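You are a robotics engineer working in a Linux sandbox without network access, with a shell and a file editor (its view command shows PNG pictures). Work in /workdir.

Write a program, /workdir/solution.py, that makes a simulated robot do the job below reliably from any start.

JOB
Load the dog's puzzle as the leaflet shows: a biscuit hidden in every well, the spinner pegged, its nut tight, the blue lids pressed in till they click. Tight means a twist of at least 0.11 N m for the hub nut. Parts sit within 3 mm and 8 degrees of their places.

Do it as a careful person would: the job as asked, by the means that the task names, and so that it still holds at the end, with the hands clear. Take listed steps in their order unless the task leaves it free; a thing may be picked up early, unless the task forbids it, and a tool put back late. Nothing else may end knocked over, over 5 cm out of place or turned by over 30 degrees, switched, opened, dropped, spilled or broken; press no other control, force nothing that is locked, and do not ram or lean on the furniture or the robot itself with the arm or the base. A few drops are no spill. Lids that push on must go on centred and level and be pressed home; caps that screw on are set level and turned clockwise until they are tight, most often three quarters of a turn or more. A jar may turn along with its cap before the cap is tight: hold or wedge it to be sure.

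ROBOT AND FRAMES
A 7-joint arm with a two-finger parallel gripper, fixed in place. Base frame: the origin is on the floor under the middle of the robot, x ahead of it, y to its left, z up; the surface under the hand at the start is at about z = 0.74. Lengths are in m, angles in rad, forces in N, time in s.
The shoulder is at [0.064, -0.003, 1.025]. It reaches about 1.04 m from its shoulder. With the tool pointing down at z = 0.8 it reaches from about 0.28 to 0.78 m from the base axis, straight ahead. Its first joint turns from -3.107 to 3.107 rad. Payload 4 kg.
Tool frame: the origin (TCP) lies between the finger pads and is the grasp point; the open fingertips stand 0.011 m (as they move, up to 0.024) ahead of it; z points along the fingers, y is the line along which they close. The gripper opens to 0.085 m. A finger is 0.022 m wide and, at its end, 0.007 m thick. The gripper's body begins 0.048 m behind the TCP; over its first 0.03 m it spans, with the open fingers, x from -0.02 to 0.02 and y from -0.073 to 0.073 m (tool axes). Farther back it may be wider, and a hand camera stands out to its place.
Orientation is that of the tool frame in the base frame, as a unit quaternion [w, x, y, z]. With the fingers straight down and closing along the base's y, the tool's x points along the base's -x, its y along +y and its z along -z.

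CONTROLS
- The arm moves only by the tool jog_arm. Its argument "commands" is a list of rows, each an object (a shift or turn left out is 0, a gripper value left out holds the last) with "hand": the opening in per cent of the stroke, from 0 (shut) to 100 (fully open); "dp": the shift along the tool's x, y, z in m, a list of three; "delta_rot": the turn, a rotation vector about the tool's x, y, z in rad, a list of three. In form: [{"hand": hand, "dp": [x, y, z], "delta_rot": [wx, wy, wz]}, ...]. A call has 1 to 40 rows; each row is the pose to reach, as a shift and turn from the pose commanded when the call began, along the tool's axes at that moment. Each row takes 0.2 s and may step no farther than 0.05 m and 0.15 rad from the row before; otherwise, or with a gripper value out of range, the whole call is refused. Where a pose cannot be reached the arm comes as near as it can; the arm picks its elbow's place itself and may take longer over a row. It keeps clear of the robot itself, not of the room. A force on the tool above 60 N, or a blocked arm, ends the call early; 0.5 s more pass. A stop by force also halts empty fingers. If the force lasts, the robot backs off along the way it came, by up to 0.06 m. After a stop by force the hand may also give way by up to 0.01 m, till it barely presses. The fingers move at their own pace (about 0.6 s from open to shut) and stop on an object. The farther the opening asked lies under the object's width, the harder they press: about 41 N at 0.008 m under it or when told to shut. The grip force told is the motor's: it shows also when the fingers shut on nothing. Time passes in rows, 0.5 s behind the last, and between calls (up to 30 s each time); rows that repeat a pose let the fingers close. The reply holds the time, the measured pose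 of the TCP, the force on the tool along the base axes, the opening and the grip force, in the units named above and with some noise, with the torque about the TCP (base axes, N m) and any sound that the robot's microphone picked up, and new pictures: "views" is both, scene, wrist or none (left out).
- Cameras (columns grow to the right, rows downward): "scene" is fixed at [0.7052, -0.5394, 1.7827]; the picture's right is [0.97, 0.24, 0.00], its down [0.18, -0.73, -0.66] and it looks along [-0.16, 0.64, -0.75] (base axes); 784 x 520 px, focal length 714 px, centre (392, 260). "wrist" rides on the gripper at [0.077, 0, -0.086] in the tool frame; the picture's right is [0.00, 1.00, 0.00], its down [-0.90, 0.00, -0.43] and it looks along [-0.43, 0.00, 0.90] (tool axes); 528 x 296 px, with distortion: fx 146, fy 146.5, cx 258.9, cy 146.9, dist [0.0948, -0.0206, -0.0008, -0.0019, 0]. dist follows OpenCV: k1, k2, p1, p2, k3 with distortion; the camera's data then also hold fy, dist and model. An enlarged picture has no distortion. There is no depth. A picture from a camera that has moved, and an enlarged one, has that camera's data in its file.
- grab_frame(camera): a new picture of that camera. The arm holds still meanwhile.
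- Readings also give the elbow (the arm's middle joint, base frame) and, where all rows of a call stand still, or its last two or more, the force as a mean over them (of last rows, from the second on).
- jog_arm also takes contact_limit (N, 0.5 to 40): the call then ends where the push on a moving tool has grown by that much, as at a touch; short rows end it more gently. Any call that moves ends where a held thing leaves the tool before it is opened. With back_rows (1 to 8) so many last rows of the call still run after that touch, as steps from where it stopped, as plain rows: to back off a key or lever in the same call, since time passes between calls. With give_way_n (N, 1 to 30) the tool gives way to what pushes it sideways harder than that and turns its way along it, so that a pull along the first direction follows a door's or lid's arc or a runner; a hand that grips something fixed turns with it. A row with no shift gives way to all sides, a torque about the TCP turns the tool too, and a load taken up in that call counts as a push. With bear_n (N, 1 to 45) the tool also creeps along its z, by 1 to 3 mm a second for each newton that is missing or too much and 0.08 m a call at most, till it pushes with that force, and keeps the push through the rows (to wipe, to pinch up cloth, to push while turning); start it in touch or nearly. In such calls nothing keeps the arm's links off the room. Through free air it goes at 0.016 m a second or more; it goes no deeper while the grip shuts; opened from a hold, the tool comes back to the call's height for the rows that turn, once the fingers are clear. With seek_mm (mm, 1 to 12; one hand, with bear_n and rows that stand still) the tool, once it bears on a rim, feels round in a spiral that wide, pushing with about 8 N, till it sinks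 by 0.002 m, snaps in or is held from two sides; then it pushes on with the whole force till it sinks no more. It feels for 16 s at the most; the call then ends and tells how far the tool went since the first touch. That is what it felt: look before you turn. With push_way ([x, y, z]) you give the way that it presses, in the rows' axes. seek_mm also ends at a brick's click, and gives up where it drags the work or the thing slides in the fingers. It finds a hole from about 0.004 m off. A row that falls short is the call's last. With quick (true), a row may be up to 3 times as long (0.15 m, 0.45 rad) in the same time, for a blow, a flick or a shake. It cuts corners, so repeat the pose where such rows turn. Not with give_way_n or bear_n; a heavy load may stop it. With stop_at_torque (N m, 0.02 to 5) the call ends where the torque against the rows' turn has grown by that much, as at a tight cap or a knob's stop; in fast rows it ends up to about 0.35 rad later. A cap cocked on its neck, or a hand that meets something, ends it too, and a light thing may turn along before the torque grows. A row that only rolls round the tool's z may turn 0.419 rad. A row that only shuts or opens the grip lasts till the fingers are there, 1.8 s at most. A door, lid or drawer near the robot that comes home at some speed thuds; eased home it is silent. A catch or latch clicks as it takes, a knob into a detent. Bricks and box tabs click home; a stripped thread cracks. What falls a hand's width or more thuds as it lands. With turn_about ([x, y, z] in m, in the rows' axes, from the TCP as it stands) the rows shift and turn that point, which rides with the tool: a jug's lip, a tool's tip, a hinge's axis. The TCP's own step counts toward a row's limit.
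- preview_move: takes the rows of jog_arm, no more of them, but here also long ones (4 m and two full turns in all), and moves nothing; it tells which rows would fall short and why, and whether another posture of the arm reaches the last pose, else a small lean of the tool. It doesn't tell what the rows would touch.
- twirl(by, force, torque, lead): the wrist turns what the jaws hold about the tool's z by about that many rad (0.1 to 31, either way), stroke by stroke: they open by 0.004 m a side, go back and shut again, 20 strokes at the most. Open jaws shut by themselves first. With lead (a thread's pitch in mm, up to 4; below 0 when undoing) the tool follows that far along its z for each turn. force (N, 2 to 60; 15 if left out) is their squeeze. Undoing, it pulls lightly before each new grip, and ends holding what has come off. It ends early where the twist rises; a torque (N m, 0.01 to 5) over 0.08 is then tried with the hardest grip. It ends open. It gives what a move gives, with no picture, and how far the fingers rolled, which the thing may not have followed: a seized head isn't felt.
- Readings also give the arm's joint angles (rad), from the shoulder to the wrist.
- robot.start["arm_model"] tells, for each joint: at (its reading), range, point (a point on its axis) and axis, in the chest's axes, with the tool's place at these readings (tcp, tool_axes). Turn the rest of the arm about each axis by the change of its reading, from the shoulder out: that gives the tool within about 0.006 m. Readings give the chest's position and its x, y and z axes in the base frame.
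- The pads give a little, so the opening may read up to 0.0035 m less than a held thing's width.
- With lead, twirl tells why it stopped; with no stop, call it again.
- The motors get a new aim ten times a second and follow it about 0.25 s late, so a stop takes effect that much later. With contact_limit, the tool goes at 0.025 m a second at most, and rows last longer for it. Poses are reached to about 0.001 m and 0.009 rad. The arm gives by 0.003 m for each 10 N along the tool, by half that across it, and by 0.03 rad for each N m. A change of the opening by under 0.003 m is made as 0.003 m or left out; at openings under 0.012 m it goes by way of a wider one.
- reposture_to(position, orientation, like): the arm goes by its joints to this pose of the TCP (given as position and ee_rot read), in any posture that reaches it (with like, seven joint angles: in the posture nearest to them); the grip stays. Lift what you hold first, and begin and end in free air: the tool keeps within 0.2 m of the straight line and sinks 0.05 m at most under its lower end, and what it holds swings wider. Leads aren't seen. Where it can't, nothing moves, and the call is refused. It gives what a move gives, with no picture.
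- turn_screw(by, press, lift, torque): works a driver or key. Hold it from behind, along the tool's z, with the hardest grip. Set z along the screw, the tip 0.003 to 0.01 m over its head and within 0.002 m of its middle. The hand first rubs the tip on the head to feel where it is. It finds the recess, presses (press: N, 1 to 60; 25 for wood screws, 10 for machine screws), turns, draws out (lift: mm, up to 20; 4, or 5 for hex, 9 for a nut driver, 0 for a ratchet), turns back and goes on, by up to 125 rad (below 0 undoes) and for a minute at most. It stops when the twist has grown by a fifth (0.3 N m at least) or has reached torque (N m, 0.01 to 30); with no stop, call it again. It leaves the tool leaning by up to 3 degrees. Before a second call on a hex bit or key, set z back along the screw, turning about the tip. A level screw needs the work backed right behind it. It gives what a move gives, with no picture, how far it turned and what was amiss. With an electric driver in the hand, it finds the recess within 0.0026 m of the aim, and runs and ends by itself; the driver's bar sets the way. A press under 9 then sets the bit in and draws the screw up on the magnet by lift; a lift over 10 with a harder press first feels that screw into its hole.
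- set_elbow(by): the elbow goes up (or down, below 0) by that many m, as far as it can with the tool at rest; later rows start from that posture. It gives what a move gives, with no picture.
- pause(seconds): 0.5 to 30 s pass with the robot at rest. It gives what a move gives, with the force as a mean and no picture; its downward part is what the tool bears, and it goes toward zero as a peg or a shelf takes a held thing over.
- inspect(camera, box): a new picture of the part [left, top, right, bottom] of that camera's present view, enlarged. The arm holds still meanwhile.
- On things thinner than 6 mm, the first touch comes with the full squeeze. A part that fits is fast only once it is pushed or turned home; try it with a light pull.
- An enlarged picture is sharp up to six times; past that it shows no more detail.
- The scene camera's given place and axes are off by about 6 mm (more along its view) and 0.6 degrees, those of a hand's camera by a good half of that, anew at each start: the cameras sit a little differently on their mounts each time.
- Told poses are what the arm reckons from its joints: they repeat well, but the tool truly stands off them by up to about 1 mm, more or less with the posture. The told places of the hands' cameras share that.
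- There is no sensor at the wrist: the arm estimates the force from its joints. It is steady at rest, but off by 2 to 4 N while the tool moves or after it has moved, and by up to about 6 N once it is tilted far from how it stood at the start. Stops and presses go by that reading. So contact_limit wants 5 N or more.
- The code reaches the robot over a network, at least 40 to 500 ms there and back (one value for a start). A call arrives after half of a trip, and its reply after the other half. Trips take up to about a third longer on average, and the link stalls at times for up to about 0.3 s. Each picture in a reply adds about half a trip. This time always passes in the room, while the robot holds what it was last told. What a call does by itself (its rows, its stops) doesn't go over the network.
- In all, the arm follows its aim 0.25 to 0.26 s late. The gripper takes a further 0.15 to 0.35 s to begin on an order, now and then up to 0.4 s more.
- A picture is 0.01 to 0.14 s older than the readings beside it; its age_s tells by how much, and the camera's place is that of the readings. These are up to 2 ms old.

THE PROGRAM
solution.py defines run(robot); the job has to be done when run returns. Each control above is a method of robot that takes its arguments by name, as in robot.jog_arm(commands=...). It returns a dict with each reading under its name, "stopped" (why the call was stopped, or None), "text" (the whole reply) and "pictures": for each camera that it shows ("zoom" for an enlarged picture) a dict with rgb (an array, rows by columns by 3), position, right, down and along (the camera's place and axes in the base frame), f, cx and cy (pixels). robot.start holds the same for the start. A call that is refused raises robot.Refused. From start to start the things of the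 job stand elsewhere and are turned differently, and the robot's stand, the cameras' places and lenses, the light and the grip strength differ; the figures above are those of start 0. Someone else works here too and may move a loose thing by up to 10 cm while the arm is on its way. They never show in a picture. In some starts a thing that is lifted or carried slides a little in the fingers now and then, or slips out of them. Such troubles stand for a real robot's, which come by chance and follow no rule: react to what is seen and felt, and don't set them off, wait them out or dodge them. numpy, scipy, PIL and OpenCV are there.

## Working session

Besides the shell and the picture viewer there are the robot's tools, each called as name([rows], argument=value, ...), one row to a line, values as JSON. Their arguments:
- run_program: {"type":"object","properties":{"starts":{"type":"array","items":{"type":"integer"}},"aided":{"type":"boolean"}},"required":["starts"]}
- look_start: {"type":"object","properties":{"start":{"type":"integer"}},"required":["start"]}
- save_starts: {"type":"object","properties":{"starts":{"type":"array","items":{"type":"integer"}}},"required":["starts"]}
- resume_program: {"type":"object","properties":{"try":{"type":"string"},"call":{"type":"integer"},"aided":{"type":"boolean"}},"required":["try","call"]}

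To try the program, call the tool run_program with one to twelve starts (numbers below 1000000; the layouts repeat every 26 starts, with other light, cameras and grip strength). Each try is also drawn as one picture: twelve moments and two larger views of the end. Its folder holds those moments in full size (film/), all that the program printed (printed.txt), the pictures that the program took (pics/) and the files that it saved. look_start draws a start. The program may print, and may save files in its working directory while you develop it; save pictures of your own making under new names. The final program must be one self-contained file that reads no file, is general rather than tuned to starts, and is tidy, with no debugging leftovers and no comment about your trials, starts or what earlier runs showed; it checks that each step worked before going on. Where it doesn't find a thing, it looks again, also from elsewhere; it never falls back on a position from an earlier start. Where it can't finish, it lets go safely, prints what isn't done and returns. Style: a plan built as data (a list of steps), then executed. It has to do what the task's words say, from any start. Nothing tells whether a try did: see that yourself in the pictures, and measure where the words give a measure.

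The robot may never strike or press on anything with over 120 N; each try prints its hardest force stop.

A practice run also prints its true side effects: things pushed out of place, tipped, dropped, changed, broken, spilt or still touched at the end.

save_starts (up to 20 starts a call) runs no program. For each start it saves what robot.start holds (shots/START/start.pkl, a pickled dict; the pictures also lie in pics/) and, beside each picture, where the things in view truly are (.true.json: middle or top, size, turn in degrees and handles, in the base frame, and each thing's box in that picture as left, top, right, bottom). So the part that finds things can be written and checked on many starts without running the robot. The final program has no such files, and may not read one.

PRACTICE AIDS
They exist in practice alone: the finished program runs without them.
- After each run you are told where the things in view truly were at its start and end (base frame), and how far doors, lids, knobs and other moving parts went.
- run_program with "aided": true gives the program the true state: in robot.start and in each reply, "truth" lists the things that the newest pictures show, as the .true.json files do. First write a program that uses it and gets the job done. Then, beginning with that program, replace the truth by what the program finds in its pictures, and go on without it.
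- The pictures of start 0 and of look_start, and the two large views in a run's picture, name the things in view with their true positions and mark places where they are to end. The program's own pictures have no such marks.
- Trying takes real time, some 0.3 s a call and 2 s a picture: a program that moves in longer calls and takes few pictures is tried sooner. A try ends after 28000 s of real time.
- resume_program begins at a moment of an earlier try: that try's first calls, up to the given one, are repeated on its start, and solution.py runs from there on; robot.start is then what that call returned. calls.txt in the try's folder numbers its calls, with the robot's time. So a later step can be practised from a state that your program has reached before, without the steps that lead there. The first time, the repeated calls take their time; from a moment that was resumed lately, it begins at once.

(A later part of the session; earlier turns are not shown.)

```bash
cd /workdir && cat src/40_arm* src/45_plan*
```

```text
# ------------------------------------------------------------------------------------------------------------ arm

SHOULDER = np.array([0.06, 0.0, 1.025])
UPPER_ARM, FOREARM, HAND_LENGTH = 0.4208, 0.3143, 0.3095
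STROKE = 0.085
JOINT_LOWS = np.array([-3.0, -2.1, -3.0, 0.15, -3.0, 0.2, -2.85])
JOINT_HIGHS = np.array([3.0, 2.1, 3.0, 2.45, 3.0, 1.98, 2.85])
CAMERA_MOUNT = pose((0.0768, 0, -0.0863)) @ pitch(-0.4448) @ spin(np.pi / 2)


def azimuth(place):
    return np.arctan2(place[1] - SHOULDER[1], place[0] - SHOULDER[0])


def radius_of(place):
    return norm(place[:2] - SHOULDER[:2])


def joints_for(tool):
    """The joint angles for this pose of the tool, with the elbow up."""
    wrist = tool[:3, 3] - HAND_LENGTH * tool[:3, 2] - SHOULDER
    bend = np.clip((wrist @ wrist - UPPER_ARM ** 2 - FOREARM ** 2) / (2 * UPPER_ARM * FOREARM), -1, 1)
    base, elbow = np.arctan2(wrist[1], wrist[0]), np.arccos(bend)
    lift = np.arctan2(norm(wrist[:2]), wrist[2]) - np.arctan2(FOREARM * np.sin(elbow), UPPER_ARM + FOREARM * bend)
    hand = (spin(base) @ pitch(lift + elbow)).T @ tool
    return np.array([base, lift, 0, elbow, -np.arctan2(hand[1, 2], hand[0, 2]), tilt_of(hand), np.arctan2(hand[2, 1], hand[2, 0])])


def posture(tool):
    """The like, or None if the pose is out of reach."""
    joints = joints_for(tool)
    return joints if (joints > JOINT_LOWS).all() and (joints < JOINT_HIGHS).all() else None


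def tool_at(joints):
    frame = pose(SHOULDER, (0, 0, joints[0]))
    for (bend, twist), length in zip(joints[1:].reshape(3, 2), (UPPER_ARM, FOREARM, HAND_LENGTH)):
        frame = frame @ pitch(bend) @ pose(length * UP, -twist * UP)
    return frame @ spin(np.pi)


def sweep(start, end):
    """The tool's poses on the way from one posture to another."""
    count = int(np.ceil(abs(end - start) @ (40, 40, 20, 30, 15, 15, 9))) + 1
    return [tool_at(start + (end - start) * share) for share in np.arange(1, count + 1) / count]


def line(start, end, step, turn_step=0.12):
    """Poses on the straight way from start to end, without the start."""
    way = inv(start) @ end
    turn = turn_of(way)
    count = int(np.ceil(max(norm(way[:3, 3]) / step, norm(turn) / turn_step, 1)))
    return [start @ pose(way[:3, 3] * share, turn * share) for share in np.arange(1, count + 1) / count]


class Arm:
    """The robot's controls in terms of poses. It keeps the pose last commanded (aim) and the one read (tool)."""

    def __init__(self, robot):
        self.robot = robot
        self.lens = robot.start['pictures']['wrist']
        self.mount = Mount(CAMERA_MOUNT)
        self.clicks = 0
        self.note(robot.start)
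        self.aim = self.tool

    def note(self, reply):
        w, x, y, z = reply['ee_rot']
        self.tool = pose(reply['position'], Rotation.from_quat([x, y, z, w]).as_rotvec())
        self.joints = np.array(reply['joint angles'])
        self.gap = reply['finger_gap']
        self.force = np.array(reply['force'])
        self.stopped = reply['stopped']
        self.text = reply['text']
        self.clicks += any(line.startswith('heard') and ('snap' in line or 'click' in line) for line in self.text.splitlines())

    def jog(self, poses, gap=None, **options):
        """Runs through these poses; returns whether it got to the end."""
        for first in range(0, len(poses), 40):
            steps = [inv(self.aim) @ p for p in poses[first:first + 40]]
            rows = [{'dp': step[:3, 3].tolist(), 'delta_rot': turn_of(step).tolist()} for step in steps]
            if gap is not None:
                rows = [{**row, 'hand': float(np.clip(100 * gap / STROKE, 0, 100))} for row in rows]
            self.note(self.robot.jog_arm(commands=rows, **options))
            self.aim = self.tool if self.stopped else self.aim @ steps[-1]
            if self.stopped:
                return False
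        return True

    def move(self, target, step=0.02, gap=None, **options):
        return self.jog(line(self.aim, target, step) + [target] * 2, gap, **options)

    def bear(self, force, poses=()):
        """Goes down till it pushes with this force, and runs through the poses while it does."""
        self.jog([*poses] or [self.aim] * 2, bear_n=force, push_way=(-self.aim[2, :3]).tolist())
        self.aim = shifted(self.aim, UP * (self.tool - self.aim)[2, 3])

    def open_to(self, gap):
        self.jog([self.aim] * 3, gap)

    def swing(self, joints):
        """Goes to a posture by the joints, or else along the way that the tool takes then. Returns whether it got there."""
        target = tool_at(joints)
        x, y, z, w = Rotation.from_matrix(target[:3, :3]).as_quat()
        try:
            self.note(self.robot.reposture_to(position=target[:3, 3].tolist(), orientation=[w, x, y, z], like=joints.tolist()))
        except self.robot.Refused:
            return self.jog(sweep(joints_for(self.aim), joints))
        self.aim = self.tool if self.stopped else target
        return not self.stopped

    def twirl(self, **options):
        self.note(self.robot.twirl(**options))
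        self.aim = self.tool

    def rest(self, seconds=0.5):
        self.note(self.robot.pause(seconds=seconds))

    def look(self, points=None, most_zoom=5.0):
        """An enlarged picture of the hand's camera that takes in these points, or all that it sees."""
        size = np.array(self.lens['rgb'].shape[1::-1], float)
        middle, zoom = size / 2, 1.0
        if points is not None:
            seen = apply(inv(self.tool @ self.mount.frame), points)
            rays = np.c_[np.clip(seen[:, :2] / np.maximum(seen[:, 2:], 0.01), -1.6, 1.6), np.ones(len(seen))]
            lens = np.array([[self.lens['f'], 0, self.lens['cx']], [0, self.lens['fy'], self.lens['cy']], [0, 0, 1]])
            pixels = cv2.projectPoints(rays, np.zeros(3), np.zeros(3), lens, np.asarray(self.lens['dist']))[0][:, 0]
            low, high = pixels.min(axis=0).clip(0, size), pixels.max(axis=0).clip(0, size)
            middle, zoom = (low + high) / 2, np.clip((size / (high - low + 1)).min(), 1, most_zoom)
        half = size / zoom / 2
        middle = middle.clip(half, size - half)
        box = np.r_[middle - half, middle + half].round().astype(int).tolist()
        picture = self.robot.inspect(camera='wrist', box=box)['pictures']['zoom']
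        carrier = told_camera(picture) @ inv(CAMERA_MOUNT)
        carrier[:3, 3] = self.tool[:3, 3]
        return View(picture, self.mount, carrier, [apply(carrier, solid) for solid in hand_solids(self.gap)])


# ------------------------------------------------------------------------------------------------- ways and grips

TRAVEL = 0.085          # how high over the table parts are carried: above all that the board may hold
PLAY = 6 * MM           # between each open finger and the part
LEANS = np.r_[0, np.arange(-0.75, -0.1, 0.15), np.arange(0.15, 1.0, 0.1)]
YAWS = np.arange(36) * np.pi / 18


class Room:
    """What is known to stand on the table."""

    def __init__(self, board):
        middle = board[:3, 3]
        outward = heading(azimuth(middle))
        self.board = board
        self.place = board if board[:3, 1] @ outward > 0 else board @ spin(np.pi)       # y points away from the robot
        self.home = middle - max(0.12, radius_of(middle) - 0.5) * outward + 0.297 * UP  # in free air
        self.slabs, self.jars, self.loose = [], [], []
        self.seated = {}    # for each seat, the part in it, in the board's frame
        self.free = []      # spots from which parts were taken, each with a cost for the doubt that it is flat

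    @property
    def table(self):
        return self.board[2, 3] - BOARD_THICKNESS

    def at_home(self, joints):
        """The tool's pose at the place in free air, with the wrist rolled much as in this posture."""
        return tool_pose(self.home, azimuth(self.home) + np.clip(joints[6], -2.7, 2.7))

    def parts_in_board(self):
        return [part.moved(self.board) for part in self.seated.values()]

    def on_board(self, part):
        return (abs(apply(inv(self.board), part.middle())[:2]) < BOARD_HALF).all()

    def level_under(self, part):
        """The height of what a part stands on: the table's or the board's if it is near that."""
        levels = np.array([self.table, self.board[2, 3]])
        level = levels[abs(levels - part.bottom()).argmin()]
        return level if abs(level - part.bottom()) < 3 * MM else max(part.bottom(), self.table)

    def big_solids(self):
        jars = [lathe((r / MM, self.table / MM), (r / MM, top / MM)) + (x, y, 0) for x, y, r, top in self.jars]
        return [board_solid(self.board)] + [slab.solid() for slab in self.slabs] + jars

    def posts(self, without):
        """Upright cylinders (x, y, radius, top) round the jars, the stud and the parts, with a margin."""
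        solids = [apply(self.board, STUD_SOLID)]
        for part in [part for part in self.loose if not self.on_board(part)] + self.parts_in_board():
            if without is None or not part.is_at(without):
                solids += part.solids()
        posts = [(x, y, radius + 8 * MM, top + 8 * MM) for x, y, radius, top in self.jars]
        for solid in solids:
            middle = solid.mean(axis=0)[:2]
            posts.append((*middle, norm(solid[:, :2] - middle, axis=1).max() + 2 * MM, solid[:, 2].max() + 2 * MM))
        return posts

    def clearance(self, tools, balls, without=None, floor=0.0):
        """For each pose of the tool, how far the balls that it carries keep from everything and from a floor."""
        points = np.concatenate([apply(tool, balls[:, :3]) for tool in tools])
        radii = np.tile(balls[:, 3], len(tools))
        x, y, z = apply(inv(self.board), points).T
        distances = [outside(abs(x) - BOARD_HALF[0], abs(y) - BOARD_HALF[1], z) - 2 * MM]
        distances += [slab.distances(points) - 8 * MM for slab in self.slabs]
        distances += [outside(norm(points[:, :2] - (x, y), axis=1) - radius, points[:, 2] - top)
                      for x, y, radius, top in self.posts(without)]
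        distances.append(points[:, 2] - self.table - np.where(radii > 0.02, max(floor, 0.02), floor or -1))
        return (np.min(distances, axis=0) - radii).reshape(len(tools), -1).min(axis=1)

    def rise(self, frame):
        """The way straight up that takes a part from this pose to the height for travel."""
        return UP * max(self.table + TRAVEL - frame[2, 3], 0.015)

    def costs(self, tools, gap, rise, without=None):
        """How awkward it is to work at each of these poses and to rise from it; infinite where it can't be done."""
        clearance = self.clearance(tools, hand_balls(gap), without)
        costs = np.where(clearance < 0, np.inf, (1 - clearance.clip(0, 0.012) / 0.012) ** 2)
        for index in np.flatnonzero(clearance >= 0):
            costs[index] += strain(tools[index], rise)
        return costs


def strain(tool, rise):
    """How awkward this pose and the way up from it are for the arm."""
    low, high = posture(tool), posture(shifted(tool, rise))
    if low is None or high is None or abs(low - high).max() > 1:
        return np.inf
    lean = np.pi - tilt_of(tool)
    return 3 * lean ** 2 + 4 * max(0, 0.7 - high[3]) ** 2 + 0.02 * low[6] ** 2 + max(0, abs(low[6]) - 2.3) ** 2


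def lean_on(hold):
    """How far the fingers lean against the axis of a part that they hold like this."""
    return np.pi - tilt_of(hold)


def grip_at(part, yaw, lean, floor=0.0):
    """The tool's pose for gripping a part: the low corners of the pads reach down as far as is safe."""
    spot = apply(part.pose, part.handle.waist * UP)
    lowest = part.bottom() + (7 if part.kind is BISCUIT and not part.upright() else 3) * MM
    spot[2] = max(spot[2] - part.handle.reach, lowest, floor + 2.1 * MM)
    across = -7 * MM * np.clip(lean / 0.35, -1, 1)
    spot[2] += (11 * MM - abs(across)) * abs(np.sin(lean))
    return tool_pose(spot, yaw, lean) @ pose((-across, 0, -fingertip(part.handle.width)))


def grip_yaws(part):
    """The directions in which the pads lie flat on the part."""
    if np.sin(tilt_of(part.pose)) < 0.13:
        return YAWS
    return np.arctan2(part.pose[1, 2], part.pose[0, 2]) + np.array([0, np.pi, -0.2, 0.2, np.pi - 0.2, np.pi + 0.2])


def best_seating(room, held, seat):
    """The cost and the tool's pose of the best way to bring a held part to a seat."""
    kind = held.kind
    if lean_on(held.pose) > kind.most_lean or (kind is NUT and norm(held.pose[:2, 3]) > 2 * MM):
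        return np.inf, None
    yaws = np.arange(4) * np.pi / 2 if kind is SLIDER else YAWS
    tips = (0, -0.3, 0.3) if kind is BISCUIT else (0,)
    about = pose(held.middle())
    tools = [seat @ spin(yaw) @ inv(held.pose) @ about @ pitch(tip) @ inv(about) for tip in tips for yaw in yaws]
    costs = room.costs(tools, held.handle.width + PLAY, room.rise(seat)) + np.repeat(np.abs(tips) * 5, len(yaws))
    if kind is SPINNER:
        costs[1:] += 1.5
    return costs.min(), tools[costs.argmin()]


def best_grip(room, part, seat=None, leans=LEANS):
    """The cost and the tool's pose of the best grip on a part that is to go to a seat, if need be by way of a new grip."""
    floor = room.board[2, 3] if room.on_board(part) else room.table
    tools = [grip_at(part, yaw, lean, floor) for lean in leans for yaw in grip_yaws(part)]
    costs = room.costs(tools, part.handle.width + 2 * PLAY, room.rise(part.pose), part)
    best, known = (np.inf, None), {}
    for index in np.argsort(costs):
        if costs[index] >= best[0]:
            break
        held = part.moved(inv(tools[index]))
        alike = index if part.kind in (SPINNER, SLIDER) else tuple(held.pose[:3, 2].round(2))
        if alike not in known:
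            known[alike] = 0 if seat is None else min(best_seating(room, held, seat)[0], 8 + 8 * lean_on(held.pose) ** 2)
        cost = costs[index] + known[alike] + 10 * abs(held.pose[1, 2])
        if cost < best[0]:
            best = (cost, tools[index])
    return best


def best_rest(room, held):
    """The tool's pose that stands a held part on a free spot as upright as can be, where it is easy to grip again."""
    balls, best = np.vstack([hand_balls(held.handle.width + PLAY), held_balls(held)]), (np.inf, None)
    for spot, doubt in room.free:
        turns = [tool_pose((0, 0, 0), yaw, lean) for lean in LEANS for yaw in YAWS[::3]]
        parts = [held.moved(turn) for turn in turns]
        tools = [shifted(turn, spot - (*part.middle()[:2], part.bottom())) for turn, part in zip(turns, parts)]
        costs = room.costs(tools, held.handle.width + PLAY, room.rise(pose(spot))) + doubt
        costs += [tilt_of(part.pose) * 20 + abs(part.pose[:3, 2] @ heading(azimuth(spot))) * 2 for part in parts]
        costs += 3 * min(best_grip(room, resting(held.kind, spot, spot[2]), leans=[0])[0], 3)
        costs[[lowest_of(tool, balls) < spot[2] - 2.5 * MM for tool in tools]] = np.inf
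        costs[room.clearance(tools, held_balls(held)) < 0] = np.inf
        if costs.min() < best[0]:
            best = (costs.min(), tools[costs.argmin()])
    return best[1]


def held_balls(held):
    """Balls that cover a part in the hand."""
    if held is None:
        return np.zeros((0, 4))
    points = np.vstack([solid[::4] for solid in held.solids()])
    return np.c_[points, np.full(len(points), 2 * MM)]


def lowest_of(tool, balls):
    return (apply(tool, balls[:, :3])[:, 2] - balls[:, 3]).min()


def find_way(room, start, goal, balls):
    """Postures that lead from one pose of the tool to another clear of everything, as low as that can be done."""
    ends = [joints_for(start), posture(goal)]
    if ends[1] is None:
        raise Trouble('the place is out of reach')
    nodes = list(ends)
    for tool, joints in zip((start, goal), ends):
        inward = -heading(azimuth(tool[:3, 3]))
        nodes += [posture(shifted(tool, rise * UP + back * inward))
                  for rise, back in ((0.04, 0), (0.04, 0.03), (0.11, 0.03), (0.11, 0.12), (0.2, 0.1))]
        nodes.append(posture(room.at_home(joints)))
    nodes = [node for node in nodes if node is not None]
    floor = TRAVEL - 0.015
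    least = min(4 * MM, room.clearance([start, goal], balls, floor=floor).min() - 1 * MM)
    lengths = np.array([[0.3 + norm((a - b) * (1, 1, 1, 1, 0.4, 0.4, 0.2)) for a in nodes] for b in nodes])
    while True:
        totals, before = dijkstra(lengths, indices=0, return_predecessors=True)
        if not np.isfinite(totals[1]):
            raise Trouble('there is no clear way')
        way = [1]
        while way[0]:
            way.insert(0, before[way[0]])
        legs = [sweep(nodes[a], nodes[b]) for a, b in zip(way, way[1:])]
        blocked = [index for index, leg in enumerate(legs) if room.clearance(leg, balls, floor=floor).min() < least]
        if not blocked:
            return [nodes[index] for index in way[1:]]
        for index in blocked:
            lengths[way[index], way[index + 1]] = np.inf


def vantage(room, point, height, yaws, lean, aside=0.0):
    """A pose in free air that has the hand's camera this high over a point and so far aside, or near to that."""
    options = []
    for share in np.arange(0, 1.01, 0.1):
        place = np.r_[(1 - share) * point[:2] + share * room.home[:2], point[2] + height]
        for yaw in yaws:
            tool = tool_pose(place, yaw, lean)
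            options.append((share, shifted(tool, place + aside * heading(yaw) - (tool @ CAMERA_MOUNT)[:3, 3])))
    shares, tools = zip(*options)
    costs = room.costs(tools, STROKE, 0 * UP) + 3 * np.array(shares)
    return tools[costs.argmin()]
```

```bash
cd /workdir && sed -n 1,310p src/50_job.py
```

```text
# ------------------------------------------------------------------------------------------------------------ job

# The hand's turn, its height over the board and its lean.
CALIBRATION = ((2.6, 0.16, 0), (1.4, 0.11, 0), (0, 0.13, 0), (0, 0.12, 0.35), (-1.4, 0.11, 0), (-2.6, 0.16, 0))
# The camera's places (along the table, across it), its height, the hand's turns to choose from, and its lean.
SURVEYS = ((((-0.17, -0.24), (0, -0.16), (0.17, -0.24)), 0.43, (0,), 0.45),
           (((0.26, -0.06), (0, -0.12), (-0.26, -0.06)), 0.36, (-2.4, 2.4, np.pi), 0.25),
           (((-0.27, -0.14), (0, -0.25), (0.27, -0.14)), 0.36, (0,), 0.45))
# Where a part may come to lie on the board: the place along it, the level, and how far round there.
BOARD_LEVELS = ((0, 0, 0.16), (0.065, -0.008, 0.07), (-0.072, 0.01, 0.056))
TOUCH = 7               # N; the least push that the arm tells from its own noise
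DIP = 1.3               # mm; a part that gets this much lower than on the rim has gone in
GIVE = 0.3 * MM         # how far the arm gives for each newton
NUT_TORQUE = 0.18       # N m; well over the 0.11 that counts as tight


@dataclass(frozen=True, eq=False)
class Seat:
    """Where a part belongs, in the board's frame and in mm."""
    kind: Kind
    spot: tuple
    level: float            # of its underside when it is home
    entry: float            # of its underside where it meets the rim
    let_go: float           # of its underside, at the most, when it is in
    play: float = 0.5       # how far it may be off sideways and still go in
    run_in: float = 0.0     # where along the board it is put in, to be slid home from there

    def pose(self, level=None):
        return pose(np.array([*self.spot, self.level if level is None else level]) * MM)


class Job:
    """The things that the steps of the plan do."""

    def __init__(self, robot):
        self.arm = Arm(robot)
        self.room = None
        self.held = None            # the part in the fingers, in the tool's frame
        self.grip_gap = 0.0         # the opening at which the fingers last closed; 0 once they have let go
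        self.ruled_out = []         # parts that a close look did not confirm
        self.missing = []           # parts that have moved, fallen or toppled from there and are to be looked for
        self.strays = set()         # the kinds of which a part has been lost, and may lie anyhow or in a seat
        self.clicks_before = {}     # for each lid's seat, how many clicks had been heard when its turn came
        self.surveys = 0

    # Moving

    def balls(self):
        return np.vstack([hand_balls(self.arm.gap), held_balls(self.held)])

    def travel(self, goal, gap=None):
        arm = self.arm
        if gap is not None and abs(gap - arm.gap) > 3 * MM:
            arm.open_to(gap)
        if not np.allclose(goal, arm.aim, atol=1 * MM):
            for joints in find_way(self.room, arm.aim, goal, self.balls()):
                if not arm.swing(joints):
                    raise Trouble(f'the arm stopped on its way: {arm.stopped}')
            arm.rest()
        self.check_hold()

    def rise(self):
        """Straight up to the height for travel."""
        arm = self.arm
        wanting = self.room.table + TRAVEL - lowest_of(arm.aim, self.balls())
        if wanting > 5 * MM:
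            arm.move(shifted(arm.aim, UP * wanting), 8 * MM)

    def lower(self, target, start):
        """Straight down onto target: briskly to start above it, then by touch. Returns whether nothing was met."""
        arm = self.arm
        if not arm.move(shifted(target, start * UP), 4 * MM, contact_limit=2 * TOUCH):
            return False
        return arm.move(shifted(target, (arm.aim - arm.tool)[:3, 3] * (1, 1, 0)), 1 * MM, contact_limit=TOUCH)

    def travel_over(self, part, grip):
        self.travel(shifted(grip, self.room.rise(part.pose)), part.handle.width + 2 * PLAY)

    def go_over(self, point, yaws=YAWS[::3], aside=0.0):
        """Takes the hand's camera over a point for a close look."""
        self.travel(vantage(self.room, np.r_[point[:2], self.room.table], 0.23, yaws, 0.15, aside))

    # Finding the board and the obstacles

    def covers(self):
        """The parts that may hide something of the board."""
        parts = [part for part in self.room.parts_in_board() if part.kind is not BISCUIT]
        parts += [self.held.moved(self.arm.tool)] if self.held else []
        return [solid for part in parts for solid in part.solids()]

    def look_at_board(self, board):
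        return self.arm.look(apply(board, block((-0.155, 0.155), (-0.09, 0.09), [0])))

    def fit_board(self, guess):
        matcher = board_matcher(self.look_at_board(guess), self.covers())
        board, shares = fit_pose([matcher], guess, (0.005, 0.005, 1e-5, 1e-5, 1e-5, 0.05), np.array([4, 2, 1, 1]) * MM)
        return board if shares[0] > 0.6 else None

    def follow_board(self):
        """Measures where the board is now, from here or else from above. Returns whether all is as expected."""
        room, before = self.room, self.room.board
        board = self.fit_board(before)
        if board is not None:
            room.board = board
            return apart(board, before) < 3 * MM
        for roll in (0, 1.5, -1.5):
            self.travel(vantage(room, before[:3, 3] - 0.05 * room.place[:3, 1], 0.27, [azimuth(before[:3, 3]) + roll], 0.4))
            found, _ = search_board(self.arm.look(), before[2, 3], before[:3, 3], 0.3)
            room.board = level_at(found, before[2, 3])
            board = self.fit_board(room.board)
            room.board = before if board is None else board
            if board is not None:
                return False
        raise Trouble('the board is not to be seen')

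    def find_board(self):
        """Finds the board in the scene camera's picture and takes the hand to its near side."""
        arm = self.arm
        picture = arm.robot.grab_frame(camera='scene')['pictures']['scene']
        board, share = search_board(View(picture, Mount(told_camera(picture))), BOARD_TOP, (0.3, 0), 0.85)
        if share < 0.3:
            raise Trouble('the board is not to be seen')
        self.room = Room(level_at(board, BOARD_TOP))
        home = self.room.home
        raised = shifted(arm.aim, UP * max(0, home[2] - arm.aim[2, 3]))
        arm.jog(line(arm.aim, raised, 0.03) + line(raised, shifted(raised, home - raised[:3, 3]), 0.04), 0)
        arm.swing(joints_for(self.room.at_home(arm.joints)))

    def fit_camera(self, views):
        """Fits the camera's place on the hand and the board's pose to pictures of the board."""
        room, self.arm.mount.frame = self.room, CAMERA_MOUNT
        guess, _ = search_board(views[3], BOARD_TOP, room.board[:3, 3], 0.28)
        board, shares = fit_mount(views, level_at(guess, BOARD_TOP))
        if shares.min() < 0.7:
            raise Trouble('the pictures of the board do not agree')
        room.board = level_at(board, board[2, 3])

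    def measure_room(self):
        """Looks at the board from all round to get to know the camera, and from high up to find the obstacles too."""
        room, close, wide = self.room, [], []
        middle = room.board[:3, 3]
        place = SHOULDER + heading(azimuth(middle)) * min(radius_of(middle) - 0.07, 0.62)
        side = np.copysign(1, self.arm.joints[6])
        for roll, height, lean in CALIBRATION:
            self.travel(tool_pose([*place[:2], middle[2] + height], azimuth(middle) + side * roll, lean))
            close.append(self.look_at_board(room.board))
        self.fit_camera(close)
        for spot in ((0.16, -0.09), (0, -0.05), (-0.16, -0.09)):
            self.travel(vantage(room, apply(room.place, (*spot, 0)), 0.39, [yaw_of(room.place) + np.pi / 2], 0.45), 0)
            close.append(self.look_at_board(room.board))
            wide.append(self.arm.look())
        self.fit_camera(close)
        room.slabs, room.jars = find_slabs(wide, room.board), find_jars(wide, room.board)

    # Finding the parts

    def doubts(self, part):
        return sum(part.is_at(other) for other in self.ruled_out)

    def least_share(self, part):
        """How well a part has to fit to count as seen: a biscuit is faint on the table, and a well looks rather like one."""
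        if part.kind is not BISCUIT:
            return 0.6
        return 0.68 if self.room.on_board(part) else 0.45

    def note_loose(self, kind, views, grid, tipped):
        """Notes the parts that these pictures show on the table, and on the board if one may have fallen there."""
        room = self.room
        parts = find_parts(kind, views, grid, room.table, room.big_solids() + self.covers(), tipped)
        for x, level, half in BOARD_LEVELS if kind in self.strays else ():
            middle = apply(room.board, (x, 0, level))
            parts += [part for part in find_parts(kind, views, Grid(middle, half + kind.radius + 0.01, 2 * MM), middle[2], [], True)
                      if room.on_board(part) and norm((part.middle() - middle)[:2]) < half and part.share > self.least_share(part)]
        for part in sorted(parts, key=lambda part: -part.share):
            known = any(part.is_at(other) for other in room.loose + room.parts_in_board())
            if not known and (part.share > 0.75 or not self.doubts(part)):
                room.loose.append(part)

    def survey(self, kinds=KINDS):
        """Looks the table over, each time from other places."""
        arm, room = self.arm, self.room
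        spots, height, turns, lean = SURVEYS[self.surveys % len(SURVEYS)]
        yaws = yaw_of(room.place) + np.pi / 2 + np.array(turns)
        tiles = []
        for spot in spots:
            self.travel(vantage(room, apply(room.place, (*spot, -BOARD_THICKNESS)), height, yaws, lean), 0)
            for u, v in ((-1, -1), (-1, 1), (1, -1), (1, 1)):
                rays = [(-0.04 * u, -0.04 * v - 0.35, 1), (1.08 * u, 0.6 * v - 0.35, 1)]
                tiles.append(arm.look(apply(arm.tool @ CAMERA_MOUNT, rays)))
        for kind in kinds:
            self.note_loose(kind, tiles, Grid(room.place[:3, 3], 0.56, 2 * MM), self.surveys > 0)
        self.surveys += 1

    def search_near(self, lost):
        """Looks from two sides for a part near where it was last known."""
        room, point, views = self.room, np.r_[lost.middle()[:2], self.room.table], []
        for side in (1, -1):
            yaws = azimuth(point) + side * np.array([0.8, 1.4, 2.0])
            self.travel(vantage(room, point, 0.3, yaws, 0.15, 0.08), 0)
            views.append(self.arm.look(point + block((-0.16, 0.16), (-0.16, 0.16), [0])))
        if lost.kind in self.strays:
            self.follow_board()
        self.note_loose(lost.kind, views, Grid(point, 0.22, 2 * MM), True)

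    def choose(self, kind, seat):
        """The loose part of this kind that is surest and easiest to bring to the seat, but first one on the board."""
        room = self.room
        while self.missing:
            self.search_near(self.missing.pop())
        if not any(part.kind is kind and self.doubts(part) < 2 for part in room.loose):
            self.survey([kind])
        parts = [part for part in room.loose if part.kind is kind]
        if not parts:
            self.ruled_out.clear()
            raise Trouble(f'no {kind.name} is to be seen')
        return min(parts, key=lambda part: min(best_grip(room, part, seat)[0], 30) + 30 * max(0, 0.65 - part.share)
                   + 20 * self.doubts(part) - 30 * room.on_board(part))

    def lose(self, part, why):
        """Gives up a part as fallen near there."""
        self.missing.append(part)
        self.strays.add(part.kind)
        raise Trouble(f'the {part.kind.name} {why}')

    def rule_out(self, part, why):
        """Strikes a loose part off the list. It may have been moved, so it is looked for anew if it had been seen well."""
        self.room.loose.remove(part)
        if part.share > 0.55 and not self.doubts(part):
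            self.missing.append(part)
        self.ruled_out.append(part)
        raise Trouble(f'the {part.kind.name} {why}')

    def adopt(self, part, found, views):
        """Puts a close measurement in the place of what was known of a loose part, if it shows that part."""
        newest, least = refit(found, views[-1:], 1 * MM, 0.1 * MM, 0.002), self.least_share(found)
        if found.share < least or newest.share < 0.85 * least or not has_colour(found, views[-1:]):
            self.rule_out(part, 'is not where it was seen')
        part.pose, part.share, part.handle = found.pose, found.share, found.handle

    def examine(self, part, seat):
        """Measures a loose part from above the way it is likely to be gripped; from a second side too if in doubt."""
        arm, room, kind = self.arm, self.room, part.kind
        grip = best_grip(room, part, seat)[1]
        if grip is None:
            self.go_over(part.middle())
        else:
            self.travel_over(part, grip)
        xy, level = part.middle()[:2], room.level_under(part)
        views = [arm.look(part.surroundings(0.02))]
        found = fit_resting(kind, views, xy, level)
        if found.share > 0.35 and (found.share < 0.7 or not found.upright() or kind in self.strays):
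            self.go_over(found.middle(), hand_yaw(arm.aim) + np.array([-2, -1.5, -1, 1, 1.5, 2]), 0.07)
            views.append(arm.look(found.surroundings(0.02)))
            found = fit_resting(kind, views, found.middle()[:2], level)
        self.adopt(part, found, views)
        return views

    def settle(self, part, views):
        """Fits a loose part closely, with a preference for the level of what it stands on."""
        if not part.upright():
            return refit(part, views, 2 * MM, 1 * MM, 0.1)
        guess = part.moved(pose(UP * (self.room.level_under(part) - part.bottom())))
        return refit(guess, views, 2 * MM, 0.3 * MM, 0.002)

    # Gripping and carrying

    def close_on(self, part, grip):
        """Goes down round a part and grips it. Returns whether that has worked."""
        arm, width = self.arm, part.handle.width
        if not self.lower(grip, 6 * MM):
            if arm.tool[2, 3] > grip[2, 3] + 5 * MM:
                return False
            arm.move(shifted(arm.aim, 1.5 * MM * UP))
        arm.open_to(width - (5 if part.kind is BISCUIT else 8) * MM)
        self.grip_gap = arm.gap
        return abs(arm.gap - width + 0.5 * MM) < 3 * MM

    def pick(self, part, seat):
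        arm, room, kind = self.arm, self.room, part.kind
        views = self.examine(part, seat)
        grip = best_grip(room, part, seat)[1]
        if grip is None:
            self.rule_out(part, 'can not be gripped where it lies')
        self.travel_over(part, grip)
        top = np.vstack(part.solids())[:, 2].max()
        near = shifted(grip, UP * (top + 8 * MM - lowest_of(grip, self.balls())))
        if not arm.move(near, 5 * MM, contact_limit=2 * TOUCH):
            raise Trouble(f'something is in the way over the {kind.name}')
        before = part.middle()
        views.append(arm.look(part.surroundings(0.02)))
        self.adopt(part, self.settle(part, views), views)
        if not self.close_on(part, shifted(grip, part.middle() - before)):
            self.rule_out(part, 'did not get between the fingers')
        view = arm.look(part.surroundings())
        found = self.settle(part, [view])
        self.held = (found if found.share > 0.7 else part).moved(inv(view.carrier))
        room.loose.remove(part)
        flat = part.upright() and abs(part.bottom() - room.table) < 2 * MM
        if not room.on_board(part):
            room.free.append((np.r_[part.middle()[:2], part.bottom()], 0 if flat else 5))
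        self.rise()
        self.check_hold()

    def check_hold(self):
        if self.held and self.arm.gap < self.grip_gap - 2.5 * MM:
            part, self.held = self.held.moved(self.arm.tool), None
            self.lose(part, 'has slipped out of the fingers')

    def measure_held(self):
        """Measures the part in the fingers anew. Returns whether it sits there much as it did."""
```

```bash
cd /workdir && sed -n 311,600p src/50_job.py; cat src/60_run.py
```

```text
        arm, held = self.arm, self.held
        view = arm.look(held.moved(arm.tool).surroundings())
        still, slid = fit_held(held, view, 0.3 * MM, 0.003), find_slide(held, view)
        slide = inv(held.pose) @ slid.pose
        if slid.share > max(0.55, still.share + 0.06) and (norm(slide[:3, 3]) > 1.5 * MM or tilt_of(slide) > 0.04):
            self.held = slid
        elif still.share > 0.7:
            self.held = still
        return self.held is not slid

    def set_down(self):
        """Stands the held part on the table, to be gripped anew."""
        room = self.room
        self.measure_held()
        tool = best_rest(room, self.held)
        if tool is None:
            raise Trouble(f'there is no room to put the {self.held.kind.name} down')
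        self.travel(shifted(tool, UP * TRAVEL))
        self.lower(shifted(tool, -1 * MM * UP), 7 * MM)
        self.check_hold()
        part = self.held.moved(self.arm.tool)
        if tilt_of(part.pose) < 0.3:
            room.loose.append(resting(part.kind, part.middle(), part.bottom()))
        else:
            self.missing.append(part)
        self.let_go()

    def ease(self):
        """Takes the push off."""
        arm = self.arm
        if arm.force[2] > TOUCH:
            arm.move(shifted(arm.aim, UP * GIVE * (arm.force[2] - 3)), 3 * MM)

    def release(self):
        arm, self.held = self.arm, None
        if self.grip_gap:
            self.ease()
            arm.open_to(max(arm.gap, self.grip_gap + PLAY))
            arm.aim, self.grip_gap = arm.tool, 0.0

    def let_go(self):
        self.release()
        self.rise()

    # Setting in

    def held_place(self):
        """Where the middle of the held part's underside is in the board's frame, in mm."""
        return (inv(self.room.board) @ self.arm.tool @ self.held.pose)[:3, 3] / MM

    def hover_over(self, seat):
        """Carries the held part over its seat, till board and part are as expected. Returns the pose that seats it."""
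        room = self.room
        for _ in range(4):
            goal = room.board @ seat.pose(seat.let_go)
            cost, tool = best_seating(room, self.held, goal)
            if cost == np.inf:
                raise Trouble(f'the {seat.kind.name} can not be set in as it is held')
            self.travel(shifted(tool, room.rise(goal)))
            seated = inv(room.board) @ tool @ self.held.pose
            if self.measure_held() and self.follow_board():
                return room.board @ shifted(seated, np.array([seat.run_in, 0, -seat.let_go]) * MM) @ inv(self.held.pose)
        raise Trouble(f'the {seat.kind.name} or the board keeps moving')

    def peck(self, seat, aside):
        """Brings the held part down on its seat's rim, steering by the readings. Returns the level that it gets to."""
        arm = self.arm
        for height in (2.6, 1.9, 1.3, 0.8):
            miss = self.room.board[:3, :3] @ (np.r_[seat.spot + aside, seat.entry + height] - self.held_place()) * MM
            arm.jog([shifted(arm.aim, miss if height > 2 else (*miss[:2], -0.6 * MM))])
        arm.jog(line(arm.aim, shifted(arm.aim, -4.5 * MM * UP), 1 * MM))
        self.check_hold()
        return self.held_place()[2]

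    def feel_in(self, seat):
        """Pecks round the seat, farther and farther out, till the part dips clearly under the rim."""
        rim, levels = seat.entry - 1.2, {}
        for fresh in range(18):
            k = next((k for k, level in levels.items() if level < rim - DIP), fresh)
            levels[k] = self.peck(seat, seat.play * np.sqrt(k) * heading(2.4 * k)[:2] + (seat.run_in, 0))
            if levels[k] < rim - DIP:
                return True
            rim = max(rim, levels[k])
            self.arm.jog([shifted(self.arm.aim, 6 * MM * UP)])
        return False

    def push_down(self, seat):
        """Bears lightly on the held part till it is down, with a wiggle wherever it sticks."""
        arm, level, sticks = self.arm, self.held_place()[2], 0
        while level > seat.let_go and sticks < 4:
            wiggle = [shifted(arm.aim, 1 * MM * heading(a)) for a in np.arange(9) * np.pi / 4] if sticks else []
            arm.bear(10, wiggle + [arm.aim] * 3)
            self.check_hold()
            level, before = self.held_place()[2], level
            sticks = sticks + 1 if level > before - 1 else 0

    def set_in(self, seat):
        """Lowers the held part into its seat. Returns whether it is in."""
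        arm = self.arm
        tool = self.hover_over(seat)
        if seat.kind is BISCUIT:
            self.lower(shifted(tool, UP * (seat.let_go - 2) * MM), 6 * MM)
        elif arm.move(shifted(tool, UP * (seat.entry + 4) * MM), 3 * MM, contact_limit=2 * TOUCH) and self.feel_in(seat):
            self.push_down(seat)
        else:
            self.check_hold()
            return False
        self.check_hold()
        return self.held_place()[2] <= seat.let_go

    def slide_home(self, seat):
        """Slides the held part along the track to its place, steering by the readings."""
        self.ease()
        for _ in range(4):
            wanting = seat.spot[0] - self.held_place()[0]
            if abs(wanting) > 0.8:
                self.arm.move(shifted(self.arm.aim, self.room.board[:3, 0] * np.clip(wanting, -4, 4) * MM), 2 * MM)

    def bring(self, seat):
        """Fetches a part and sets it into the seat; it is gripped anew on the way where that has to be."""
        room = self.room
        for _ in range(4):
            goal = room.board @ seat.pose(seat.let_go)
            if self.held is None:
                self.pick(self.choose(seat.kind, goal), goal)
            if best_seating(room, self.held, goal)[0] < np.inf:
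                break
            self.set_down()
        else:
            raise Trouble(f'no grip brings the {seat.kind.name} to its seat')
        for _ in range(2):
            if self.set_in(seat):
                room.seated[seat] = Part(seat.kind, seat.pose())
                return
            self.rise()
        raise Trouble(f'the {seat.kind.name} does not go in')

    # Checking

    def see_seated(self, seat, overhead=False):
        """The part in this seat as it looks from here, or else from above, in the board's frame."""
        room, kind = self.room, seat.kind
        if overhead or kind is SPINNER:
            self.go_over((room.board @ seat.pose())[:3, 3])
            if not self.follow_board():
                self.go_over((room.board @ seat.pose())[:3, 3])
        home = Part(kind, room.board @ seat.pose())
        views = [self.arm.look(home.surroundings(0.02))]
        floor = room.board[2, 3] + (9.5 if kind is PEG else -0.5) * MM
        matcher = top_matcher if kind is BISCUIT else partial(part_matcher, floor=floor)
        levels = (seat.level, seat.let_go - 1) if kind in (NUT, LID) else (seat.level,)
        found = clearest(refit(turned, views, slack * MM, 2 * MM, 0.02, matcher) for level in levels for slack in (1.5, 4)
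                         for turned in turns_of(Part(kind, room.board @ seat.pose(level)), views))
        part = found.moved(inv(room.board))
        if (found.share > 0.55 and apart(part.pose, seat.pose()) < 2.8 * MM and part.upright()
                and seat.level - 3.5 < part.pose[2, 3] / MM < max(levels) + (6 if kind is SLIDER else 3.5)
                and has_colour(found, views, min(floor, apply(found.pose, kind.height * UP)[2]))):
            room.seated[seat] = part
            room.loose = [other for other in room.loose if not other.is_at(found)]
            return part
        room.seated.pop(seat, None)
        return None if overhead or kind is SPINNER else self.see_seated(seat, True)

    def confirm(self, seat, overhead=False):
        if self.see_seated(seat, overhead) is None:
            self.lose(Part(seat.kind, self.room.board @ seat.pose(0)), 'is not in its seat')

    def found_in(self, seat):
        """Whether a part sits in the seat already: one that was put there, or one that has fallen in."""
        likely = seat in self.room.seated or seat.kind in self.strays
        return likely and self.held is None and self.see_seated(seat, True) is not None

    # The steps

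    def place(self, seat):
        if not self.found_in(seat):
            self.bring(seat)
            if seat.run_in:
                self.slide_home(seat)
            self.let_go()
            self.confirm(seat)

    def regrip(self, seat, grip=None):
        """Grips a part that sits in its seat."""
        room = self.room
        part = room.seated[seat].moved(room.board)
        grip = best_grip(room, part, leans=LEANS[abs(LEANS) < part.kind.most_lean])[1] if grip is None else grip
        if grip is None:
            raise Trouble(f'the {part.kind.name} is out of reach')
        self.travel_over(part, grip)
        before = room.board
        if not self.follow_board():
            raise Trouble('the board has moved')
        if not self.close_on(part, room.board @ inv(before) @ grip):
            raise Trouble(f'the {part.kind.name} did not get between the fingers')

    def line_up(self, seat):
        """Turns the spinner on its stud till its small hole lies over the board's."""
        arm, room = self.arm, self.room
        for _ in range(5):
            self.confirm(seat)
            turn = -yaw_of(room.seated[seat].pose)
            if abs(turn) < 0.025:
                return
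            hub = room.board @ seat.pose()
            turns = [hub @ spin(share * turn) @ inv(hub) for share in np.linspace(0, 1, int(abs(turn) / 0.1) + 3)]
            grips = [grip_at(Part(SPINNER, hub), yaw, lean) for yaw in YAWS for lean in (0, 0.15)]
            costs = sum(room.costs([by @ grip for grip in grips], SPINNER.standing.width + PLAY, room.rise(hub), Part(SPINNER, hub))
                        for by in turns)
            if costs.min() == np.inf:
                raise Trouble('the spinner is out of reach')
            self.regrip(seat, grips[costs.argmin()])
            hub = room.board @ seat.pose()
            arm.jog([hub @ spin(share * turn) @ inv(hub) @ arm.aim for share in np.r_[np.linspace(0, 1, len(turns)), 1, 1]])
            self.let_go()
        raise Trouble('the spinner does not line up')

    def hold_in(self, seat):
        """Sets a part into its seat and keeps hold of it, or grips the one that sits there. Returns its level."""
        if self.found_in(seat):
            self.regrip(seat)
            return self.room.seated[seat].pose[2, 3] / MM
        self.bring(seat)
        self.held = None
        return seat.let_go

    def catch_thread(self, seat):
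        """Turns the nut in the fingers while it bears on the stud, so that it stays on when they open."""
        arm, stud = self.arm, self.room.board @ seat.pose()
        arm.bear(8, [arm.aim] * 5)
        rolls = np.linspace(0, np.clip(arm.joints[6] - JOINT_LOWS[6], 0, 2), 16)
        arm.bear(8, [stud @ spin(-roll) @ inv(stud) @ arm.aim for roll in np.r_[rolls, rolls[-1], rolls[-1]]])

    def screw_on(self, seat):
        arm, room = self.arm, self.room
        if self.hold_in(seat) > seat.level + 4:
            self.catch_thread(seat)
        self.release()
        spot = (room.board @ seat.pose(seat.level + 8))[:3, 3] + UP * fingertip(NUT.standing.width)
        for _ in range(6):
            arm.move(tool_pose(spot, hand_yaw(arm.aim)), 2 * MM)
            arm.twirl(by=12, force=20, torque=NUT_TORQUE, lead=1.0)
            if arm.stopped:
                break
        tight = 'torque asked for' in arm.text
        self.rise()
        self.confirm(seat)
        if not tight or room.seated[seat].pose[2, 3] / MM > seat.level + 4:
            raise Trouble('the nut is not down tight')

    def press_in(self, seat):
        arm = self.arm
        before = self.clicks_before.setdefault(seat, arm.clicks)
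        if arm.clicks == before:
            self.hold_in(seat)
        for force in (15, 25, 35, 45, 45):
            if arm.clicks == before:
                arm.bear(force)
        if arm.clicks == before:
            arm.move(shifted(arm.aim, -UP * GIVE * (53 - arm.force[2])), 1 * MM)
        self.let_go()
        if arm.clicks == before:
            self.confirm(seat)
            raise Trouble('the lid does not click')
        self.room.seated[seat] = Part(LID, seat.pose())

    def recover(self):
        """After a mishap: frees the hand and takes it up."""
        if self.held:
            self.check_hold()
            self.rise()
            self.set_down()
        elif self.room:
            self.let_go()

    def stand_back(self):
        self.travel(self.room.at_home(self.arm.joints))

    def give_up(self):
        """Lays down what is still in the fingers, right where the hand is, and draws back."""
        if self.held:
            self.lower(shifted(self.arm.aim, UP * (self.room.table - self.held.moved(self.arm.tool).bottom())), 6 * MM)
            self.let_go()
        if self.room:
            self.stand_back()


# ----------------------------------------------------------------------------------------------------------- plan

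ATTEMPTS = 16


@dataclass(frozen=True)
class Step:
    what: str
    action: object
    arguments: tuple = ()
    rests_on: object = None     # an earlier step that is made sure of before this one is tried again


def make_plan():
    """The leaflet's steps, in its order."""
    def biscuits(wells, level, where):
        return [Step(f'put a biscuit into {where} well {number}', Job.place, (Seat(BISCUIT, well, level, 0, 1),))
                for number, well in enumerate(wells, 1)]

    spinner = Seat(SPINNER, STUD, 0, 25.5, 2, play=0.28)
    peg = Seat(PEG, PEG_HOLE, -16.3, 9.5, -14.5)
    nut = Seat(NUT, STUD, 25.5, 35, 33.8)
    sliders = [Seat(SLIDER, well, -8, 0, -6, run_in=run_in) for well, run_in in zip(TRACK_WELLS, (4, -4))]
    lids = [Seat(LID, well, -8, 0, -2.5) for well in LID_WELLS]
    spinner_on = Step('put the spinner on its stud', Job.place, (spinner,))
    lined_up = Step('line the spinner up', Job.line_up, (spinner,), spinner_on)
    pegged = Step('peg the spinner', Job.place, (peg,), lined_up)
    covered = [Step(f'cover track well {number} with a slider', Job.place, (seat,)) for number, seat in enumerate(sliders, 1)]
    return [
        Step('find the board', Job.find_board),
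        Step('measure the board and what stands round it', Job.measure_room),
        Step('look the table over', Job.survey),
        *biscuits(SPINNER_WELLS, -16, 'spinner'),
        spinner_on,
        lined_up,
        pegged,
        Step('screw the nut on tight', Job.screw_on, (nut,)),
        *biscuits(TRACK_WELLS, -24, 'track'),
        *covered,
        *biscuits(LID_WELLS, -24, 'lid'),
        *[Step(f'press blue lid {number} in', Job.press_in, (seat,)) for number, seat in enumerate(lids, 1)],
        *[Step(f'check again: {step.what}', Job.confirm, (*step.arguments, True), step) for step in (pegged, *covered)],
        Step('take the hand away', Job.stand_back),
    ]


def carry_out(job, step, refused):
    """Tries a step till it has worked; returns whether it has."""
    for _ in range(ATTEMPTS):
        try:
            step.action(job, *step.arguments)
            return True
        except (Trouble, refused) as trouble:
            print(f'{step.what}: {trouble}')
        with suppress(Trouble, refused):
            job.recover()
        if step.rests_on and not carry_out(job, step.rests_on, refused):
            break
    return False


def run(robot):
    job, plan = Job(robot), make_plan()
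    while plan and carry_out(job, plan[0], robot.Refused):
        plan.pop(0)
    if plan:
        with suppress(Trouble, robot.Refused):
            job.give_up()
    print('Not done: ' + '; '.join(step.what for step in plan) if plan else 'The puzzle is loaded.')
```

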